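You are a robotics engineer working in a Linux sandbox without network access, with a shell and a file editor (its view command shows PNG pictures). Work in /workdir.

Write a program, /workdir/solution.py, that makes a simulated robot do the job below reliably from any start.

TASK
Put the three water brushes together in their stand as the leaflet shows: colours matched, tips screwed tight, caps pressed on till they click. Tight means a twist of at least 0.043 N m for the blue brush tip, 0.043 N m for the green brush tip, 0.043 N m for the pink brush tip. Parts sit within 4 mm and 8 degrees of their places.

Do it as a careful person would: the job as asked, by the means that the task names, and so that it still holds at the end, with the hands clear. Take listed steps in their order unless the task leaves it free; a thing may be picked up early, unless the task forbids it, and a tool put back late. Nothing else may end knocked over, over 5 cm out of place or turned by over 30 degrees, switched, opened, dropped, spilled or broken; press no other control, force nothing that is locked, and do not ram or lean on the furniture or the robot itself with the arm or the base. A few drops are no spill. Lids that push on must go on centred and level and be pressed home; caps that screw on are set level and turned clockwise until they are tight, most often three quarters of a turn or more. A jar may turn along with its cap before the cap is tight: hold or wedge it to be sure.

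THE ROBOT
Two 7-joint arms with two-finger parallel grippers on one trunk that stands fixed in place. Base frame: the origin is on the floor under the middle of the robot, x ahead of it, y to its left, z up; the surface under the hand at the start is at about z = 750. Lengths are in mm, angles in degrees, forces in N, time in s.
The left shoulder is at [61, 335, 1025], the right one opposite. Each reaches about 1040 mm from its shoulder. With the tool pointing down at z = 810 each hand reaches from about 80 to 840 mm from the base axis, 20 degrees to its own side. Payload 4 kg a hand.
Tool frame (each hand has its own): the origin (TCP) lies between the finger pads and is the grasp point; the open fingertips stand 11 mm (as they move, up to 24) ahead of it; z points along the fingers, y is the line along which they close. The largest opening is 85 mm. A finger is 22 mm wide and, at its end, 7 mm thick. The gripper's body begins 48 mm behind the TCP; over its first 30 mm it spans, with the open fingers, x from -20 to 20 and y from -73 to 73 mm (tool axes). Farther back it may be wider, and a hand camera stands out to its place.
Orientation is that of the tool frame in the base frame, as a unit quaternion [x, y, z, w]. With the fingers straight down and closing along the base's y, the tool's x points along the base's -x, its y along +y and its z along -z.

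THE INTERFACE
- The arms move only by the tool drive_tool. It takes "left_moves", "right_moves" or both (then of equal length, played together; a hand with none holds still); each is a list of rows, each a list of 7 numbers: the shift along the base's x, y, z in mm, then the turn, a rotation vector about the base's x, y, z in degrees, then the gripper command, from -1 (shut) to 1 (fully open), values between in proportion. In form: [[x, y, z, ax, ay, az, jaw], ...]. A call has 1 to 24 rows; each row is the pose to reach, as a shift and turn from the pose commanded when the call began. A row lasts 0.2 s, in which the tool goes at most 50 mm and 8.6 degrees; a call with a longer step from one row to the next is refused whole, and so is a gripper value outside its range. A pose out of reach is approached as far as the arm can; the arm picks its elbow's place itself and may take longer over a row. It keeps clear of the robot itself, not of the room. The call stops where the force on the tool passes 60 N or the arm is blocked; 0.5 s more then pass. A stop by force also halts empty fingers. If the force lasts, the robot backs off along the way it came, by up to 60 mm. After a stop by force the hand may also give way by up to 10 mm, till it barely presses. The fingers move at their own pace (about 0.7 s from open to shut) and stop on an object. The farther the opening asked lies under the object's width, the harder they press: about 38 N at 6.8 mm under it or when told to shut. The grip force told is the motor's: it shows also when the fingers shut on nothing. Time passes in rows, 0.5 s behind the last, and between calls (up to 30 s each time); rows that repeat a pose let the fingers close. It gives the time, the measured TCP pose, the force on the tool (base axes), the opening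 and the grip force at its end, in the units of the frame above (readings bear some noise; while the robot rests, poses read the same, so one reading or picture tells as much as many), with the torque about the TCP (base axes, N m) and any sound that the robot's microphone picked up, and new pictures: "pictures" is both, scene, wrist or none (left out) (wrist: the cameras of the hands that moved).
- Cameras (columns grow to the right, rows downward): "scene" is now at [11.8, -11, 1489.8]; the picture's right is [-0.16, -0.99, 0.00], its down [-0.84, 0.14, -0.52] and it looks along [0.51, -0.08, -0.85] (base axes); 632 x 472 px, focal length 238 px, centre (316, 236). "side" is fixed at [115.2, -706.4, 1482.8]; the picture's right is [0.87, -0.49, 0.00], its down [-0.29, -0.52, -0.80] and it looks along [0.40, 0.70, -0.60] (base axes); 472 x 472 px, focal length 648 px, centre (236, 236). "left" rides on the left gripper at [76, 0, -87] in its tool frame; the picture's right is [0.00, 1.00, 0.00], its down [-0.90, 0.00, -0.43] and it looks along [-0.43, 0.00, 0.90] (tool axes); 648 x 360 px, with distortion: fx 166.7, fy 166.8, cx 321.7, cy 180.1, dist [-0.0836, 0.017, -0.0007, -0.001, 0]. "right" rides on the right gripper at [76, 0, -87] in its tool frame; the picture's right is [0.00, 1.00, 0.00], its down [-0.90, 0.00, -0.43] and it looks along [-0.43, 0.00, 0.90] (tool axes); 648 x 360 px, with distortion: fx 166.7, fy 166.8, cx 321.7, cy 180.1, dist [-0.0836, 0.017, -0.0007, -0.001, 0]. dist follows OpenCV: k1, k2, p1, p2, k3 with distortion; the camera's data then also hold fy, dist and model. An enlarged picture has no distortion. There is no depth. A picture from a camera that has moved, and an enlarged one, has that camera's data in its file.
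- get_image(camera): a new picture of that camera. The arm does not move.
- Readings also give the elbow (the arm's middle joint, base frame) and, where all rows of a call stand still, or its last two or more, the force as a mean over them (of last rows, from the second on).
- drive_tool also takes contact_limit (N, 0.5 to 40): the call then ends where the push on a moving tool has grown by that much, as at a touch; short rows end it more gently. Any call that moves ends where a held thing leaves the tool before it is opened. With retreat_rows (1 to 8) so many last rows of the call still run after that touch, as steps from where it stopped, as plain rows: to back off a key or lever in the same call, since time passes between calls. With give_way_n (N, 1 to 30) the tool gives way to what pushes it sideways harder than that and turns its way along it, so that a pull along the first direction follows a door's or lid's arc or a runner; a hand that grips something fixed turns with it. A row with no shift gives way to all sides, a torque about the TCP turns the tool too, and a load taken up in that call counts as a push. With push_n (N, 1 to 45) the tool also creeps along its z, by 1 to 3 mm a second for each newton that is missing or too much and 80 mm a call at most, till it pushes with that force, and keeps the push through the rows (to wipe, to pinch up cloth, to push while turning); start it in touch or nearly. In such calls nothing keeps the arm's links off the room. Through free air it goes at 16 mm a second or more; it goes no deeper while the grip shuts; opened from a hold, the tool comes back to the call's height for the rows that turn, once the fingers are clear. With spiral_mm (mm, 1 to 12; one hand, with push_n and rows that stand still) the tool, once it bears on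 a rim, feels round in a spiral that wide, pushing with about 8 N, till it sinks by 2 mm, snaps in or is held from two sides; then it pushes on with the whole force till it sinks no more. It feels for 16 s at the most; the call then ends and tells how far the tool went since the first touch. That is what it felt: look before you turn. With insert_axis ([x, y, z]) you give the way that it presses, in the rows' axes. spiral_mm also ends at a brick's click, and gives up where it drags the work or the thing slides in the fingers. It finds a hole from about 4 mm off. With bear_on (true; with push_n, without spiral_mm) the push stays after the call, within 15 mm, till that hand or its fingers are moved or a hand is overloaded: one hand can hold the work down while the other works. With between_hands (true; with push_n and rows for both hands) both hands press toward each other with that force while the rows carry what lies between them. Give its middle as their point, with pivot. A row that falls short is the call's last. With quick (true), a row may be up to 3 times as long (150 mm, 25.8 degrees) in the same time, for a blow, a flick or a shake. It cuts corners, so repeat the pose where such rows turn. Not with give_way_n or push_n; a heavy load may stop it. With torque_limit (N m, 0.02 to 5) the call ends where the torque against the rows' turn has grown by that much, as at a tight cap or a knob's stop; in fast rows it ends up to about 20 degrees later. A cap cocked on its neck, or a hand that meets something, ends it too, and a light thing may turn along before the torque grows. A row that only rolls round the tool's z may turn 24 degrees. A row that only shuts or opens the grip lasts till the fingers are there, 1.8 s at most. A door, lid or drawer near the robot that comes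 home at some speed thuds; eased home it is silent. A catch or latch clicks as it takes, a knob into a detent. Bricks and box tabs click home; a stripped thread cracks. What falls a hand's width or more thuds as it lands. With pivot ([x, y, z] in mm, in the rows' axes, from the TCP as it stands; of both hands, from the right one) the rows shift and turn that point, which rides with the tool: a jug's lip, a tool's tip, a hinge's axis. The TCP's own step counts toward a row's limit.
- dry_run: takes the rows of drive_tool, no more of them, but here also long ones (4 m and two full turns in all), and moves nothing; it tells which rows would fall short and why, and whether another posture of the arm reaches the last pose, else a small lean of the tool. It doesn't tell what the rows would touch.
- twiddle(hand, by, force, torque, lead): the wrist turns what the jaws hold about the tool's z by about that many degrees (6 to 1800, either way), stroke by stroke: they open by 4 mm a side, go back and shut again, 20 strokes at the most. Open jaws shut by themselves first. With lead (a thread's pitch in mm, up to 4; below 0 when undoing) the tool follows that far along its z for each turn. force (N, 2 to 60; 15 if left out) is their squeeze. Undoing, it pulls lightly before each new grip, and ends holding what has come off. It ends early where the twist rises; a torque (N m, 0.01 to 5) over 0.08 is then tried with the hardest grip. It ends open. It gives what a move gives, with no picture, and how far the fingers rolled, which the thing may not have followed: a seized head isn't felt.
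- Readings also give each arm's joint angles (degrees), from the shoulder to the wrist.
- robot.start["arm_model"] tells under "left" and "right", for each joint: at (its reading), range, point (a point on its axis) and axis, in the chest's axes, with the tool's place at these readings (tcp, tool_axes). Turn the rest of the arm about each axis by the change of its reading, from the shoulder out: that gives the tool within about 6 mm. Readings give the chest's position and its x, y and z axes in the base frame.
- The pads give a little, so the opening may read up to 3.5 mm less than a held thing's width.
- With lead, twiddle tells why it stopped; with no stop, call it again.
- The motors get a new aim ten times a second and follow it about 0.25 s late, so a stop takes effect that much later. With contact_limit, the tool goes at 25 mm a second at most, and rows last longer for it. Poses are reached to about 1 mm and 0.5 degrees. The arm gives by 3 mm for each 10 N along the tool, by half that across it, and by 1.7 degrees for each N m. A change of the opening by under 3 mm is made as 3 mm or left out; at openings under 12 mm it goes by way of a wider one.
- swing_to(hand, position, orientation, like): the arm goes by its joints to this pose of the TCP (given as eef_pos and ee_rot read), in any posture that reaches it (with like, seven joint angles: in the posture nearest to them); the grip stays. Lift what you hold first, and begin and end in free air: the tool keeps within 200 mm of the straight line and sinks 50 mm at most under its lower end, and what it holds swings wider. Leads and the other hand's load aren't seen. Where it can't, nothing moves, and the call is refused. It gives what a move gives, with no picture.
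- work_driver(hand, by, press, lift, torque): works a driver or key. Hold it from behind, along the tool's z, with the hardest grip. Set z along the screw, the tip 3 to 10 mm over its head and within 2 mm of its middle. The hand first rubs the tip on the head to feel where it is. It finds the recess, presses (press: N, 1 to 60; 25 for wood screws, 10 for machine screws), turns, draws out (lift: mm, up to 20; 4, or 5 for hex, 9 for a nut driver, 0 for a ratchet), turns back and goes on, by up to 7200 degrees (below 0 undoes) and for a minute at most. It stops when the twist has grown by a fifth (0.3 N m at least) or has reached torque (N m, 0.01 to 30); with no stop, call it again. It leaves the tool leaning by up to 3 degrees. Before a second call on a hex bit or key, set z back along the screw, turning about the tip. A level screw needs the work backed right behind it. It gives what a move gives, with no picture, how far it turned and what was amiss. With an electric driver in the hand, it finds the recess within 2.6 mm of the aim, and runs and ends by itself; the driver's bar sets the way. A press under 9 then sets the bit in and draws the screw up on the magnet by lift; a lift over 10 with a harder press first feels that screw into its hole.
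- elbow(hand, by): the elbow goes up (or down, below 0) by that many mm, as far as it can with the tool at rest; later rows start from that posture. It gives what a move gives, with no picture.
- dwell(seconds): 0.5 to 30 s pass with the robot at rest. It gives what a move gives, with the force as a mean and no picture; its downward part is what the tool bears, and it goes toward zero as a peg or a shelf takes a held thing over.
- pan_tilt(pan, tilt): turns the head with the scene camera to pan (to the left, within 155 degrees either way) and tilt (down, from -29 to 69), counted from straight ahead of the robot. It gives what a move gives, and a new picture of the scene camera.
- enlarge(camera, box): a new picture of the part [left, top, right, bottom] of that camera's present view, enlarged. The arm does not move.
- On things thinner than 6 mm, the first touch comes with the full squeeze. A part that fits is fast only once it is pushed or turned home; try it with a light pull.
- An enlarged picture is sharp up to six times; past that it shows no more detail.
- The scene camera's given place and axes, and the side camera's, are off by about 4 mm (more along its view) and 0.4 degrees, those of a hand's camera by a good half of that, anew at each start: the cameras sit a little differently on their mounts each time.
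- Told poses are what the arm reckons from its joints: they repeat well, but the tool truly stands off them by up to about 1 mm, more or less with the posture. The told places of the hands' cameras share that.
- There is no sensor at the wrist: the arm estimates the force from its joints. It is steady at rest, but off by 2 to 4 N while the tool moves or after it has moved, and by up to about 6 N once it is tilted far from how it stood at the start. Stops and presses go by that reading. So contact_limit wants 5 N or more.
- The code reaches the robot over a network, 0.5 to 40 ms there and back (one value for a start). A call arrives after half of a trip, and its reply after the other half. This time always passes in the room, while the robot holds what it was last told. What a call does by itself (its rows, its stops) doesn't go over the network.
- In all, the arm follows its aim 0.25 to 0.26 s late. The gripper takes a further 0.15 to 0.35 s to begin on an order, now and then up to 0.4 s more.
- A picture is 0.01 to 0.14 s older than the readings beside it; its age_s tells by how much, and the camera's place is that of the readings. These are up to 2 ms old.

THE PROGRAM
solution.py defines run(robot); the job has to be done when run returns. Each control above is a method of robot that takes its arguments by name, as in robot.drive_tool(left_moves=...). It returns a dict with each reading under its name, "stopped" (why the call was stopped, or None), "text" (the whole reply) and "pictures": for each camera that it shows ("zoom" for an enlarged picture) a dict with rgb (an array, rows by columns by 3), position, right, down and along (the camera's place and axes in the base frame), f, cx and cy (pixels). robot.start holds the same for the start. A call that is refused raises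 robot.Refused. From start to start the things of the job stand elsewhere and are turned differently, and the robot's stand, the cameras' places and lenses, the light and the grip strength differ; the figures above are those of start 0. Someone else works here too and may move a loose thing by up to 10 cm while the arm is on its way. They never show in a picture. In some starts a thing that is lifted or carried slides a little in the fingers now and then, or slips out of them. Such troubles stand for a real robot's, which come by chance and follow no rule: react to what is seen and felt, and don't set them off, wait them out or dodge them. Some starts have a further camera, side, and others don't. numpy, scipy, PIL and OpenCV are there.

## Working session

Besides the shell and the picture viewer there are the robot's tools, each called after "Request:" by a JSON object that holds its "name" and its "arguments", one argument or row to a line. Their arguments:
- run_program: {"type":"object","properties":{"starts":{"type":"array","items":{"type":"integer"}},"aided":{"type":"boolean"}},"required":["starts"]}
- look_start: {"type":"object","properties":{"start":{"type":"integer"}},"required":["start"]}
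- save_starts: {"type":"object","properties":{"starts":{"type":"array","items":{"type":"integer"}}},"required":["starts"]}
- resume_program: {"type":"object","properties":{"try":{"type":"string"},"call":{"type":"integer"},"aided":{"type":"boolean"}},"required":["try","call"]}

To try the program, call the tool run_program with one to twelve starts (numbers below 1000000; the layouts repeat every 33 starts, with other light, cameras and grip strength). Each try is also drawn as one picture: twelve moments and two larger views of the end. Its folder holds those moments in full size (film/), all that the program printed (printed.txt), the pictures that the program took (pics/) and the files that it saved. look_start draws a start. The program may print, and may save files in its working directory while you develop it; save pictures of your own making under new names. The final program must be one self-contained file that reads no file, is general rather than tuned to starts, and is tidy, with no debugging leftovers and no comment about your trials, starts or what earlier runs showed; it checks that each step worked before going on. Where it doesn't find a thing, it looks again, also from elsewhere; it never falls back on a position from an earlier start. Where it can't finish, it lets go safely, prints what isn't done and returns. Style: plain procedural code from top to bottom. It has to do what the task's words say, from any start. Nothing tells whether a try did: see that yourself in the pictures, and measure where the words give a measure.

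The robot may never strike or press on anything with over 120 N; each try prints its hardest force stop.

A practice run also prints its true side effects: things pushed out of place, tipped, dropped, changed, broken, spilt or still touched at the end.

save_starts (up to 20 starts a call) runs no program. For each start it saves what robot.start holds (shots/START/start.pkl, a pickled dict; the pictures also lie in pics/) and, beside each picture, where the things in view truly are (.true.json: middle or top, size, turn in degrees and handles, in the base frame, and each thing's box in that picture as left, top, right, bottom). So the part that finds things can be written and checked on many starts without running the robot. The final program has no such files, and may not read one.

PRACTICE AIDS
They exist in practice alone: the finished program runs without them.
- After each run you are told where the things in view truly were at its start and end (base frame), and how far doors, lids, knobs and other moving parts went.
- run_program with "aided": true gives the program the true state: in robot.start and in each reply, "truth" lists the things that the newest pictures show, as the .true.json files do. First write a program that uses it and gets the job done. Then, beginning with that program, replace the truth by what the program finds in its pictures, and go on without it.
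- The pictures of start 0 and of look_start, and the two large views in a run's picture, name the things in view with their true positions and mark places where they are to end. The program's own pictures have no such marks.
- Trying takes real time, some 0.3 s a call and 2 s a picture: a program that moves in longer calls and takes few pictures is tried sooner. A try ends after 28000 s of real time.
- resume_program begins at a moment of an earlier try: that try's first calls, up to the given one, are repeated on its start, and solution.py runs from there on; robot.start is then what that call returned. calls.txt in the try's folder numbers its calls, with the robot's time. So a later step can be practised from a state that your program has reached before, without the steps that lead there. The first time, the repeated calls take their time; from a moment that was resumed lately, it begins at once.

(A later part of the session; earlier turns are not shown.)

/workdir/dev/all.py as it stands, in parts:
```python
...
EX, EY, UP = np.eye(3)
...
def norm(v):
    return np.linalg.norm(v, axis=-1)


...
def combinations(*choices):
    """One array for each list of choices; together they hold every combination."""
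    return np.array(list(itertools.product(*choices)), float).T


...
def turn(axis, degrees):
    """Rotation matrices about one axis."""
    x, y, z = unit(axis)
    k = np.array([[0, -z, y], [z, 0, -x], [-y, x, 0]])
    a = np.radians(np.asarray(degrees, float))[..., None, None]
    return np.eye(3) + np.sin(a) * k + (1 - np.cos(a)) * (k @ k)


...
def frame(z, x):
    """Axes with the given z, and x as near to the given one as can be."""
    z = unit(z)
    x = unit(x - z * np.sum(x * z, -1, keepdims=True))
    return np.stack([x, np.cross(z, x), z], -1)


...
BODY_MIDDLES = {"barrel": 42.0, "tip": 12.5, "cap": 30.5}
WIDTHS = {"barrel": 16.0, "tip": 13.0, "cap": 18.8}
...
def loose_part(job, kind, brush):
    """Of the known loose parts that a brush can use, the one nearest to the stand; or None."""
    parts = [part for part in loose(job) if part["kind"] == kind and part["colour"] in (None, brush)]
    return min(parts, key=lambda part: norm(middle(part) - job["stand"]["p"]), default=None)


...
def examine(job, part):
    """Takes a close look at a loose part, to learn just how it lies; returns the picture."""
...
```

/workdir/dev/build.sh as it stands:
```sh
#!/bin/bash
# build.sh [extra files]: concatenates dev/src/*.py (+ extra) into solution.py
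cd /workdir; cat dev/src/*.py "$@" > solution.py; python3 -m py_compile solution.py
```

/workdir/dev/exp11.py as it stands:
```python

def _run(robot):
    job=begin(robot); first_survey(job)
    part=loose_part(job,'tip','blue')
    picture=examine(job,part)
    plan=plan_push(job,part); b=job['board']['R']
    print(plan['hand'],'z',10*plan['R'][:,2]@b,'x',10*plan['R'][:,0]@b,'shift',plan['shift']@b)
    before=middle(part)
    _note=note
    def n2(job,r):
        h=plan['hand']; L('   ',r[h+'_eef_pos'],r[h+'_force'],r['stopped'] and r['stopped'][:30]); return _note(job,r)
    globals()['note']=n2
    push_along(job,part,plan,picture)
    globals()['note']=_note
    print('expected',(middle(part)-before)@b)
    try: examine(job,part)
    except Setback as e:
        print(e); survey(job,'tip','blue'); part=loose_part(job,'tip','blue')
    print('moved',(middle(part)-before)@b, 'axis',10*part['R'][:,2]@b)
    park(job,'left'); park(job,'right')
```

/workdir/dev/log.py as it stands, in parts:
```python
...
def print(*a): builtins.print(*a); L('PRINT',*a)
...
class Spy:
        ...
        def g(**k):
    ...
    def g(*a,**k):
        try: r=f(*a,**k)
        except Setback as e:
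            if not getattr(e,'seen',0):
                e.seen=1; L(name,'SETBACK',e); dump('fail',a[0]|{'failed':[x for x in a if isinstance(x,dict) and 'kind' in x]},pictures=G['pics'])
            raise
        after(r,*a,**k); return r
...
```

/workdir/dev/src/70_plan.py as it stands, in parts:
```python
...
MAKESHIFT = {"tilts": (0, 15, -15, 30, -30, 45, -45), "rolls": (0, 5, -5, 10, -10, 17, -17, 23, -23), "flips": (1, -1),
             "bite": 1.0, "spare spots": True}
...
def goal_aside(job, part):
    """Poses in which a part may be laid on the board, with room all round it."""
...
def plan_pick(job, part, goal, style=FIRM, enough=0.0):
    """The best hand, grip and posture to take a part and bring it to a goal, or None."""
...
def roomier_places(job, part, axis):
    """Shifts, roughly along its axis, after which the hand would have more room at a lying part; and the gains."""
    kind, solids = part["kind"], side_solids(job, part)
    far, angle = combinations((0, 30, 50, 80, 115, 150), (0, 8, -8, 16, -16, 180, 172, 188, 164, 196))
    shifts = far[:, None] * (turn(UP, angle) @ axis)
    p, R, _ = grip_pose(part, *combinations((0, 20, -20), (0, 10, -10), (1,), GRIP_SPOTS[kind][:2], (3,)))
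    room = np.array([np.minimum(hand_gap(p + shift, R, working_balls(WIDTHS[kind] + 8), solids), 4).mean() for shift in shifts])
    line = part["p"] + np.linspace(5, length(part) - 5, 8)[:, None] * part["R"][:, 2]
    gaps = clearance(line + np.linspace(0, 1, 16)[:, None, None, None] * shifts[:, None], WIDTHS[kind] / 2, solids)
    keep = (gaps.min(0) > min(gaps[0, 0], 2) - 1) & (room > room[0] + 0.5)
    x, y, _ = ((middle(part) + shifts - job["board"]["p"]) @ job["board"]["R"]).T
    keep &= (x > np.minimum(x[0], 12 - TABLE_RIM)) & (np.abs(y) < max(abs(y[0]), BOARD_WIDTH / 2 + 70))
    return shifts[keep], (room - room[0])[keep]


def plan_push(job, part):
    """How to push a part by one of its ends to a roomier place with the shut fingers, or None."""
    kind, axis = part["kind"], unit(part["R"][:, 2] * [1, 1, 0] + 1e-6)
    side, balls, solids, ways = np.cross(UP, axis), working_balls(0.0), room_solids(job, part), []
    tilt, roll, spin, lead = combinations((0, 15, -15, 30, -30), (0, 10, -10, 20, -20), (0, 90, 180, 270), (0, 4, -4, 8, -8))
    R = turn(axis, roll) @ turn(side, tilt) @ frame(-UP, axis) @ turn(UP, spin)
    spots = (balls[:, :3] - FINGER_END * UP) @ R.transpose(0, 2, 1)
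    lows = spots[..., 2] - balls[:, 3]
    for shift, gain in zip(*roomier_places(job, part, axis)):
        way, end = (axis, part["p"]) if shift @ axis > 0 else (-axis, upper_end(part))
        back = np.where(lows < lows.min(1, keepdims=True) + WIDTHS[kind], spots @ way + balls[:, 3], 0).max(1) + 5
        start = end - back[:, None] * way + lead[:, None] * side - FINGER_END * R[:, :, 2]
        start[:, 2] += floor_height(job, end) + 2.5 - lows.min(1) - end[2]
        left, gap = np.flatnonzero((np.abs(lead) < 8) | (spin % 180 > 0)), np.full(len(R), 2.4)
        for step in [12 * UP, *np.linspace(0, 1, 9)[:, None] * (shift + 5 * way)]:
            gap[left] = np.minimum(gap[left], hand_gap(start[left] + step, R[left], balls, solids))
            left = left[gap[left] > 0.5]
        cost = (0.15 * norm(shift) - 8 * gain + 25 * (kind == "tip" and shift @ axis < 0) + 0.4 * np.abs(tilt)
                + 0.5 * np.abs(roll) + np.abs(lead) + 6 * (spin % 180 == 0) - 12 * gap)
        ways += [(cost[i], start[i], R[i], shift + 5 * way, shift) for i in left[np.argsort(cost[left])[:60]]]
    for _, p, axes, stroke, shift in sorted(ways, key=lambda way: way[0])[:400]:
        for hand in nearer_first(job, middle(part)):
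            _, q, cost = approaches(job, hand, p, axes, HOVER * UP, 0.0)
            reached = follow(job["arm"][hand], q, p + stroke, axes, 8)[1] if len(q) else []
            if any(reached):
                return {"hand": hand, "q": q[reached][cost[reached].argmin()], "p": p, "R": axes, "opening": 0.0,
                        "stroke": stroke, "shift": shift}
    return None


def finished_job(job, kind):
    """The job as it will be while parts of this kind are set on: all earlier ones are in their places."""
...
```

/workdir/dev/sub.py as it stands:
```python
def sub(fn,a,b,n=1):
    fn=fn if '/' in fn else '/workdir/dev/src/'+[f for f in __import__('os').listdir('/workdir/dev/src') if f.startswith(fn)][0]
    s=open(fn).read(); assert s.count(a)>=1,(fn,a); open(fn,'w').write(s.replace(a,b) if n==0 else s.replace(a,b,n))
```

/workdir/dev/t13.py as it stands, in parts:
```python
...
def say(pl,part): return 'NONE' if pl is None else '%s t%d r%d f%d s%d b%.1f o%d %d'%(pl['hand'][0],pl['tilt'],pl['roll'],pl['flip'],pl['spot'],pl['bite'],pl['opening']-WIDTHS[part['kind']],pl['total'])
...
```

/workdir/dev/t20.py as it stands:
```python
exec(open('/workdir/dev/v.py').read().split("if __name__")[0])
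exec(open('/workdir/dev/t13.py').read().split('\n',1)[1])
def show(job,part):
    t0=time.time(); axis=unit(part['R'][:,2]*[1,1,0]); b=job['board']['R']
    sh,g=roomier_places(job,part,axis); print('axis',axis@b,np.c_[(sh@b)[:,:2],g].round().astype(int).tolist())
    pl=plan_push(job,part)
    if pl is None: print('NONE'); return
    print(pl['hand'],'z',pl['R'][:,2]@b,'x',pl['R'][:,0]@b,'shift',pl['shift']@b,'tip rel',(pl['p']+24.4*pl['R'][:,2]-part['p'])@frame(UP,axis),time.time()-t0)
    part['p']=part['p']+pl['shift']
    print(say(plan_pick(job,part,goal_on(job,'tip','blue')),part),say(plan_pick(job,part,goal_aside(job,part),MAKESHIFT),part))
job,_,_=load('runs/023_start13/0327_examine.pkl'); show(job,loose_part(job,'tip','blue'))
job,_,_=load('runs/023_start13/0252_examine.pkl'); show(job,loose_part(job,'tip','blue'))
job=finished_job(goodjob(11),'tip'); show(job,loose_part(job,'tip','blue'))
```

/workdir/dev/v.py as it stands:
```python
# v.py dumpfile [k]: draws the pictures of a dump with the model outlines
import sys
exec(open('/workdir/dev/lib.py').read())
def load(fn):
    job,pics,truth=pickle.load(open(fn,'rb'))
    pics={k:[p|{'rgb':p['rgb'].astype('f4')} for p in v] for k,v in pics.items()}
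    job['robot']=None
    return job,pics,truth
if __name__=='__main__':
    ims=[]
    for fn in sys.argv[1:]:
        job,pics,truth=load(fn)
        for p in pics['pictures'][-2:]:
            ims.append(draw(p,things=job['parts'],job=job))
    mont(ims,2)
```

```bash
cd /workdir && dev/build.sh dev/log.py dev/exp11.py
```

```text
(no output)
```

Request:
{"name": "run_program", "arguments": {
  "starts": [13,11],
  "aided": true
}}

```text
start 13: the program ran to its end; ended at 79 s after 44 calls; force stops 0; side effects: none; picture: runs/025_start13/film.png
truly, at the start (base frame, mm): water brush stand middle [436.0, 7.0, 780.0], turned 100.0 degrees; blue brush barrel middle [295.0, -5.0, 770.0], turned 90.0 degrees; green brush barrel middle [345.0, -5.0, 770.0], turned 90.0 degrees; pink brush barrel middle [245.0, -5.0, 770.0], turned 90.0 degrees; blue brush tip middle [491.0, 243.0, 756.0], turned 172.0 degrees; water brush cap middle [272.0, -111.0, 771.0], turned 146.0 degrees; green brush tip middle [298.0, 66.0, 768.0], turned -180.0 degrees; water brush cap middle [468.0, -231.0, 771.0], turned -155.0 degrees; pink brush tip middle [350.0, -98.0, 768.0], turned 85.0 degrees; water brush cap middle [462.0, -168.0, 771.0], turned -155.0 degrees; leaflet middle [622.0, 0.0, 895.0], turned -90.0 degrees; water brush drawing board middle [465.0, 0.0, 762.0], turned -90.0 degrees
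truly, at the end (base frame, mm): water brush stand middle [436.0, 7.0, 780.0], turned 100.0 degrees; blue brush barrel middle [295.0, -5.0, 770.0], turned 90.0 degrees; green brush barrel middle [345.0, -5.0, 770.0], turned 90.0 degrees; pink brush barrel middle [245.0, -5.0, 770.0], turned 90.0 degrees; blue brush tip middle [459.0, 241.0, 756.0], turned 124.0 degrees; water brush cap middle [272.0, -111.0, 771.0], turned 146.0 degrees; green brush tip middle [298.0, 67.0, 767.0], turned 132.0 degrees; water brush cap middle [468.0, -231.0, 771.0], turned -155.0 degrees; pink brush tip middle [351.0, -98.0, 767.0], turned 32.0 degrees; water brush cap middle [462.0, -168.0, 771.0], turned -155.0 degrees
left z [  0.   0. -10.] x [1.5 9.9 0. ] shift [-45.5  20.7   0. ]
expected [-43.8  19.2  -0.1]
moved [-30.2  -3.8   0.1] axis [-8.5 -5.2  0.2]
robot time 79, cpu 17, calls 44

start 11: the program ran to its end; ended at 71 s after 43 calls; force stops 0; side effects: none; picture: runs/025_start11/film.png
truly, at the start (base frame, mm): water brush stand middle [704.0, 50.0, 780.0], turned -50.0 degrees; blue brush barrel middle [601.0, -42.0, 770.0], turned 135.0 degrees; green brush barrel middle [636.0, -7.0, 770.0], turned 135.0 degrees; pink brush barrel middle [565.0, -77.0, 770.0], turned 135.0 degrees; blue brush tip middle [745.0, 105.0, 769.0], turned -36.0 degrees; water brush cap middle [828.0, -41.0, 771.0], turned -27.0 degrees; green brush tip middle [373.0, 36.0, 755.0], turned -114.0 degrees; water brush cap middle [713.0, -59.0, 771.0], turned 178.0 degrees; pink brush tip middle [434.0, 17.0, 768.0], turned 131.0 degrees; water brush cap middle [517.0, 35.0, 771.0], turned -149.0 degrees; water brush drawing board middle [718.0, 81.0, 762.0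], turned -45.0 degrees
truly, at the end (base frame, mm): water brush stand middle [704.0, 50.0, 780.0], turned -50.0 degrees; blue brush barrel middle [601.0, -42.0, 770.0], turned 135.0 degrees; green brush barrel middle [636.0, -7.0, 770.0], turned 135.0 degrees; pink brush barrel middle [565.0, -77.0, 770.0], turned 135.0 degrees; blue brush tip middle [763.0, 83.0, 769.0], turned -124.0 degrees; water brush cap middle [828.0, -41.0, 771.0], turned -27.0 degrees; green brush tip middle [373.0, 36.0, 755.0], turned -114.0 degrees; water brush cap middle [713.0, -59.0, 771.0], turned 178.0 degrees; pink brush tip middle [435.0, 18.0, 767.0], turned 78.0 degrees; water brush cap middle [517.0, 35.0, 771.0], turned -149.0 degrees
left z [  0.   0. -10.] x [-9.9 -1.6  0. ] shift [  0.8 -30.    0. ]
expected [  1.7 -30.7  -1.3]
moved [ -2.5 -28.   -0.5] axis [ 1.5 -9.9  0.7]
robot time 71, cpu 19, calls 43
```

```bash
cd /workdir && python3 - <<'EOF'
exec(open('/workdir/dev/sub.py').read())
sub('70','''    far, angle = combinations((0, 30, 50, 80, 115, 150), (0, 8, -8, 16, -16, 180, 172, 188, 164, 196))
    shifts = far[:, None] * (turn(UP, angle) @ axis)
''','''    far, angle = combinations((0, 30, -30, 55, -55, 85, -85, 120, -120, 160, -160), (0, 4, -4, 8, -8, 13, -13))
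    shifts = far[:, None] * (turn(UP, angle) @ axis)
''')
sub('70','''    keep = (gaps.min(0) > min(gaps[0, 0], 2) - 1) & (room > room[0] + 0.5)
''','''    keep = (gaps.min(0) > min(gaps[0, 0], 2) - 1) & (room > room[0] + 0.5)
    keep &= BODY_MIDDLES[kind] * np.abs(np.tan(np.radians(angle))) < WIDTHS[kind] / 2 - 2
''')
sub('70','''        left, gap = np.flatnonzero((np.abs(lead) < 8) | (spin % 180 > 0)), np.full(len(R), 2.4)
''','''        off_middle = np.abs(lead + BODY_MIDDLES[kind] * (shift @ side) / (shift @ way))
        left, gap = np.flatnonzero(off_middle < np.where(spin % 180, 11, 7) - 2.5), np.full(len(R), 2.4)
''')
sub('70','''        cost = (0.15 * norm(shift) - 8 * gain + 25 * (kind == "tip" and shift @ axis < 0) + 0.4 * np.abs(tilt)
                + 0.5 * np.abs(roll) + np.abs(lead) + 6 * (spin % 180 == 0) - 12 * gap)''','''        cost = (0.15 * norm(shift) - 12 * gain + 25 * (kind == "tip" and shift @ axis < 0) + 0.4 * np.abs(tilt)
                + 0.5 * np.abs(roll) + 2 * off_middle + 8 * (spin % 180 == 0) - 12 * gap)''')
sub('70','(0, 90, 180, 270), (0, 4, -4, 8, -8))','(0, 90, 180, 270), (0, 3, -3, 6, -6))')
EOF
cat >> dev/t20.py <<'EOF'
for r in ('025_start11',):
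  for f in sorted(glob.glob('runs/%s/*examine.pkl'%r)):
    job,_,_=load(f); j2=finished_job(job,'tip'); goal_on=lambda j,k,b,g=goal_on:g(j2,k,b); show(job,loose_part(job,'tip','blue'))
job,_,_=load(sorted(glob.glob('runs/025_start13/*examine.pkl'))[-1]); part=loose_part(job,'tip','blue'); print(say(plan_pick(job,part,goal_aside(job,part),MAKESHIFT),part))
EOF
python3 dev/t20.py
```

```text
axis [-1.    0.08  0.  ] [[-30, 4, 1], [-29, 7, 2], [-29, 9, 4], [-55, 4, 1], [-54, 8, 4], [-54, 12, 6], [-52, 17, 8], [-85, 7, 3], [-84, 13, 6], [-83, 18, 9], [-81, 26, 12], [-120, 10, 5], [-119, 18, 9], [-117, 26, 12], [-114, 36, 12], [-159, 13, 6], [-158, 24, 12], [-156, 35, 12], [-153, 48, 12]]
NONE
axis [-0.99  0.15  0.  ] [[-30, 5, 3], [-30, 3, 2], [-29, 7, 4], [-30, 0, 1], [-29, 9, 5], [-28, 11, 7], [-54, 8, 5], [-55, 5, 3], [-54, 12, 8], [-55, 1, 1], [-53, 16, 10], [-51, 20, 11], [-84, 13, 8], [-85, 7, 5], [-83, 19, 11], [-85, 1, 1], [-81, 25, 11], [-79, 32, 11], [-119, 18, 11], [-120, 10, 6], [-117, 27, 11], [-120, 2, 1], [-115, 35, 11], [-111, 45, 11], [-158, 24, 11], [-159, 13, 8], [-156, 35, 11], [-160, 2, 2], [-153, 46, 11]]
left z [ 0.21 -0.37 -0.91] x [ 0.97 -0.06  0.24] shift [-82.89  18.84   0.  ] tip rel [-19.85  -3.     1.49] 5.209169626235962
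r t30 r0 f1 s9 b4.0 o13 113 l t0 r0 f1 s12 b4.0 o13 78
axis [ 0.18 -0.98  0.  ] [[-1, -30, 1], [10, -54, 1], [6, -55, 2], [2, -55, 2], [-3, -55, 1], [3, -85, 1], [-4, -85, 2], [5, -120, 5], [-6, -120, 6], [-13, 119, 13], [-5, 120, 11], [6, 120, 6], [7, -160, 1], [-18, 159, 14], [-7, 160, 11], [7, 160, 5]]
left z [-0.12 -0.28 -0.95] x [-0.97 -0.18  0.17] shift [-17.69 159.02  -0.  ] tip rel [61.84  0.   -0.06] 3.0346262454986572
l t10 r0 f1 s9 b5.0 o13 111 l t15 r0 f1 s9 b5.0 o13 75
axis [ 0.16 -0.99  0.  ] [[3, -30, 1], [1, -30, 1], [-2, -30, 1], [1, -55, 1], [-3, -55, 2], [2, -85, 1], [-5, -85, 2], [3, -120, 2], [-7, -120, 3], [-20, 118, 9], [-11, 119, 8], [-3, 120, 6], [-26, 158, 9], [-15, 159, 9], [-4, 160, 6]]
left z [ 0.04 -0.26 -0.97] x [-0.99 -0.16  0.  ] shift [-15.2  159.28  -0.  ] tip rel [61.88  0.   -3.33] 5.040808200836182
l t20 r0 f1 s9 b5.0 o13 78 l t15 r0 f1 s9 b5.0 o13 63
axis [ 0.15 -0.99  0.  ] [[0, -30, 1], [-2, -30, 1], [4, -55, 1], [0, -55, 1], [-4, -55, 1], [1, -85, 2], [-7, -85, 2], [1, -160, 4], [-13, 160, 9], [-1, 160, 6]]
left z [-0.13 -0.28 -0.95] x [-0.97 -0.15  0.17] shift [-12.61 159.5   -0.  ] tip rel [61.79  0.    0.27] 3.66935133934021
l t20 r0 f1 s9 b5.0 o13 75 l t15 r0 f1 s9 b5.0 o13 61
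l t15 r5 f1 s-4 b2.5 o13 121
```

```bash
cd /workdir && python3 - <<'EOF'
exec(open('/workdir/dev/sub.py').read())
sub('70','''        off_middle = np.abs(lead + BODY_MIDDLES[kind] * (shift @ side) / (shift @ way))
        left, gap = np.flatnonzero(off_middle < np.where(spin % 180, 11, 7) - 2.5), np.full(len(R), 2.4)
''','''        off_middle = np.abs(lead + BODY_MIDDLES[kind] * (shift @ side) / (shift @ way))
        left, gap = np.flatnonzero(np.abs(lead) < wide), np.full(len(R), 2.4)
''')
sub('70','''+ 0.5 * np.abs(roll) + 2 * off_middle + 8 * (spin % 180 == 0) - 12 * gap)''','''+ 0.5 * np.abs(roll) + 2 * off_middle + 30 * (off_middle > wide - 2.5) - 2 * wide - 12 * gap)''')
sub('70','''    tilt, roll, spin, lead = combinations((0, 15, -15, 30, -30), (0, 10, -10, 20, -20), (0, 90, 180, 270), (0, 3, -3, 6, -6))
    R = turn(axis, roll) @ turn(side, tilt) @ frame(-UP, axis) @ turn(UP, spin)
''','''    tilt, roll, spin, lead = combinations((0, 15, -15, 30, -30), (0, 15, -15), (0, 90, 180, 270), range(-9, 10, 3))
    R, wide = turn(axis, roll) @ turn(side, tilt) @ frame(-UP, axis) @ turn(UP, spin), np.where(spin % 180, 11, 7)
''')
sub('70','''    for shift, gain in zip(*roomier_places(job, part, axis)):
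''','''    for shift, gain in roomier_places(job, part, axis)[:12]:
''')
sub('70','''    return shifts[keep], (room - room[0])[keep]
''','''    gains = 12 * (room - room[0]) - 0.15 * np.abs(far) - 25 * (kind == "tip") * (far < 0)
    return sorted(zip(shifts[keep], gains[keep]), key=lambda place: -place[1])
''')
sub('70','''        cost = (0.15 * norm(shift) - 12 * gain + 25 * (kind == "tip" and shift @ axis < 0) + 0.4 * np.abs(tilt)
                + 0.5 * np.abs(roll) + 2 * off_middle + 30 * (off_middle > wide - 2.5) - 2 * wide - 12 * gap)''','''        cost = (0.4 * np.abs(tilt) + 0.5 * np.abs(roll) + 2 * off_middle + 30 * (off_middle > wide - 2.5)
                - 2 * wide - 12 * gap - gain)''')
sub('/workdir/dev/t20.py',"    sh,g=roomier_places(job,part,axis); print('axis',axis@b,np.c_[(sh@b)[:,:2],g].round().astype(int).tolist())\n","")
EOF
python3 dev/t20.py
```

```text
left z [ 0.24 -0.27 -0.93] x [ 0.97 -0.01  0.25] shift [-81.04  25.65   0.  ] tip rel [-19.85  -6.     0.5 ] 1.9422416687011719
r t30 r0 f1 s9 b4.5 o13 109 l t0 r0 f1 s9 b4.0 o13 74
left z [ 0.22 -0.29 -0.93] x [-0.96  0.08 -0.25] shift [-82.89  18.84   0.  ] tip rel [-19.85  -3.     1.  ] 2.2843828201293945
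r t30 r0 f1 s9 b4.0 o13 113 l t0 r0 f1 s12 b4.0 o13 78
left z [-0.2  -0.3  -0.93] x [-0.95 -0.17  0.26] shift [ -4.91 119.9   -0.  ] tip rel [61.84 -9.    0.83] 1.9496042728424072
l t10 r0 f1 s9 b5.0 o13 116 l t15 r0 f1 s9 b5.0 o13 78
left z [ 0.04 -0.26 -0.97] x [-0.99 -0.16  0.  ] shift [-15.2  159.28  -0.  ] tip rel [61.88  0.   -3.33] 3.4244871139526367
l t20 r0 f1 s9 b5.0 o13 78 l t15 r0 f1 s9 b5.0 o13 63
left z [ 0.04 -0.26 -0.97] x [-0.99 -0.15  0.  ] shift [-12.61 159.5   -0.  ] tip rel [61.79  3.   -1.58] 2.9448049068450928
l t20 r0 f1 s9 b5.0 o13 75 l t15 r0 f1 s9 b5.0 o13 61
l t15 r5 f1 s-4 b2.5 o13 121
```

```bash
cd /workdir && cat > dev/stats.py <<'EOF'
import re,glob,sys,numpy as np
np.set_printoptions(precision=1,suppress=True,linewidth=200)
num=lambda s: np.array([float(x) for x in s.split()])
fin={'barrel':[],'tip':[],'cap':[]}; sl=[]; ms=[]; tw=[]
for f in sorted(sum([glob.glob('/workdir/runs/%s_*/log.txt'%r) for r in sys.argv[1:]],[])):
    last=None
    for l in open(f):
        m=re.search(r'taken (.*) w .*\[(.*)\] \[(.*)\]',l)
        if m: kind=m.group(1).split()[-1]; g,a=num(m.group(2)),num(m.group(3)); n=0
        m=re.search(r'watch m (\S+) (\S+) off \[(.*?)\] grip \[(.*?)\] \[(.*?)\]',l)
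        if m:
            last=num(m.group(3)); g2,a2=num(m.group(4)),num(m.group(5)); n+=1
            ang=np.degrees(np.linalg.norm(a2-a)/10)
            if np.linalg.norm(g2-g)>(3.5 if n==1 else 2) or ang>3.5: sl.append((f.split('/')[-2],l.split()[1],kind,n,g2-g,round(ang,1),m.group(1)))
            ms.append((float(m.group(1)),float(m.group(2)),kind,f.split('/')[-2],l.split()[1])); g,a=g2,a2
        if 'set on' in l: fin[kind].append((*last,n))
for k,v in fin.items():
    v=np.array(v); print(k,len(v),'z',np.percentile(v[:,2],[0,5,50,95,100]),'xy max',np.hypot(v[:,0],v[:,1]).max().round(1),'retries',(v[:,3]>3).sum())
for s in sl: print(*s)
print(sorted(ms)[:5]); print(sorted(ms,key=lambda m:m[1])[:5])
EOF
python3 dev/stats.py 021 022 023; python3 dev/v.py runs/023_start14/0405_stand.pkl
```

```text
barrel 50 z [-0.9  0.1  0.7  1.6  2.2] xy max 2.6 retries 2
tip 49 z [-1.5 -0.8 -0.2  0.3  0.5] xy max 1.0 retries 0
cap 48 z [-1.6 -0.7  0.1  1.3  1.8] xy max 2.2 retries 0
022_start3 c166 tip 1 [0.4 0.3 3.5] 1.3 0.72
023_start14 c313 cap 1 [-0.4  0.  -1.1] 6.4 0.61
023_start5 c158 barrel 2 [-0.8  0.   2.2] 1.4 0.74
023_start9 c299 tip 1 [-2.3  0.9  1.7] 6.5 0.71
023_start9 c414 cap 1 [ 3.  -0.5 -2.1] 1.0 0.76
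[(0.41, 0.8, 'tip', '021_start0', 'c327'), (0.49, 0.77, 'tip', '022_start3', 'c212'), (0.52, 0.79, 'tip', '023_start2', 'c279'), (0.54, 0.73, 'cap', '022_start3', 'c411'), (0.54, 0.79, 'tip', '022_start3', 'c216')]
[(0.68, 0.35, 'barrel', '022_start2', 'c159'), (0.69, 0.41, 'cap', '022_start2', 'c428'), (0.7, 0.41, 'cap', '023_start5', 'c342'), (0.74, 0.42, 'barrel', '022_start2', 'c155'), (0.78, 0.47, 'cap', '022_start3', 'c360')]
```

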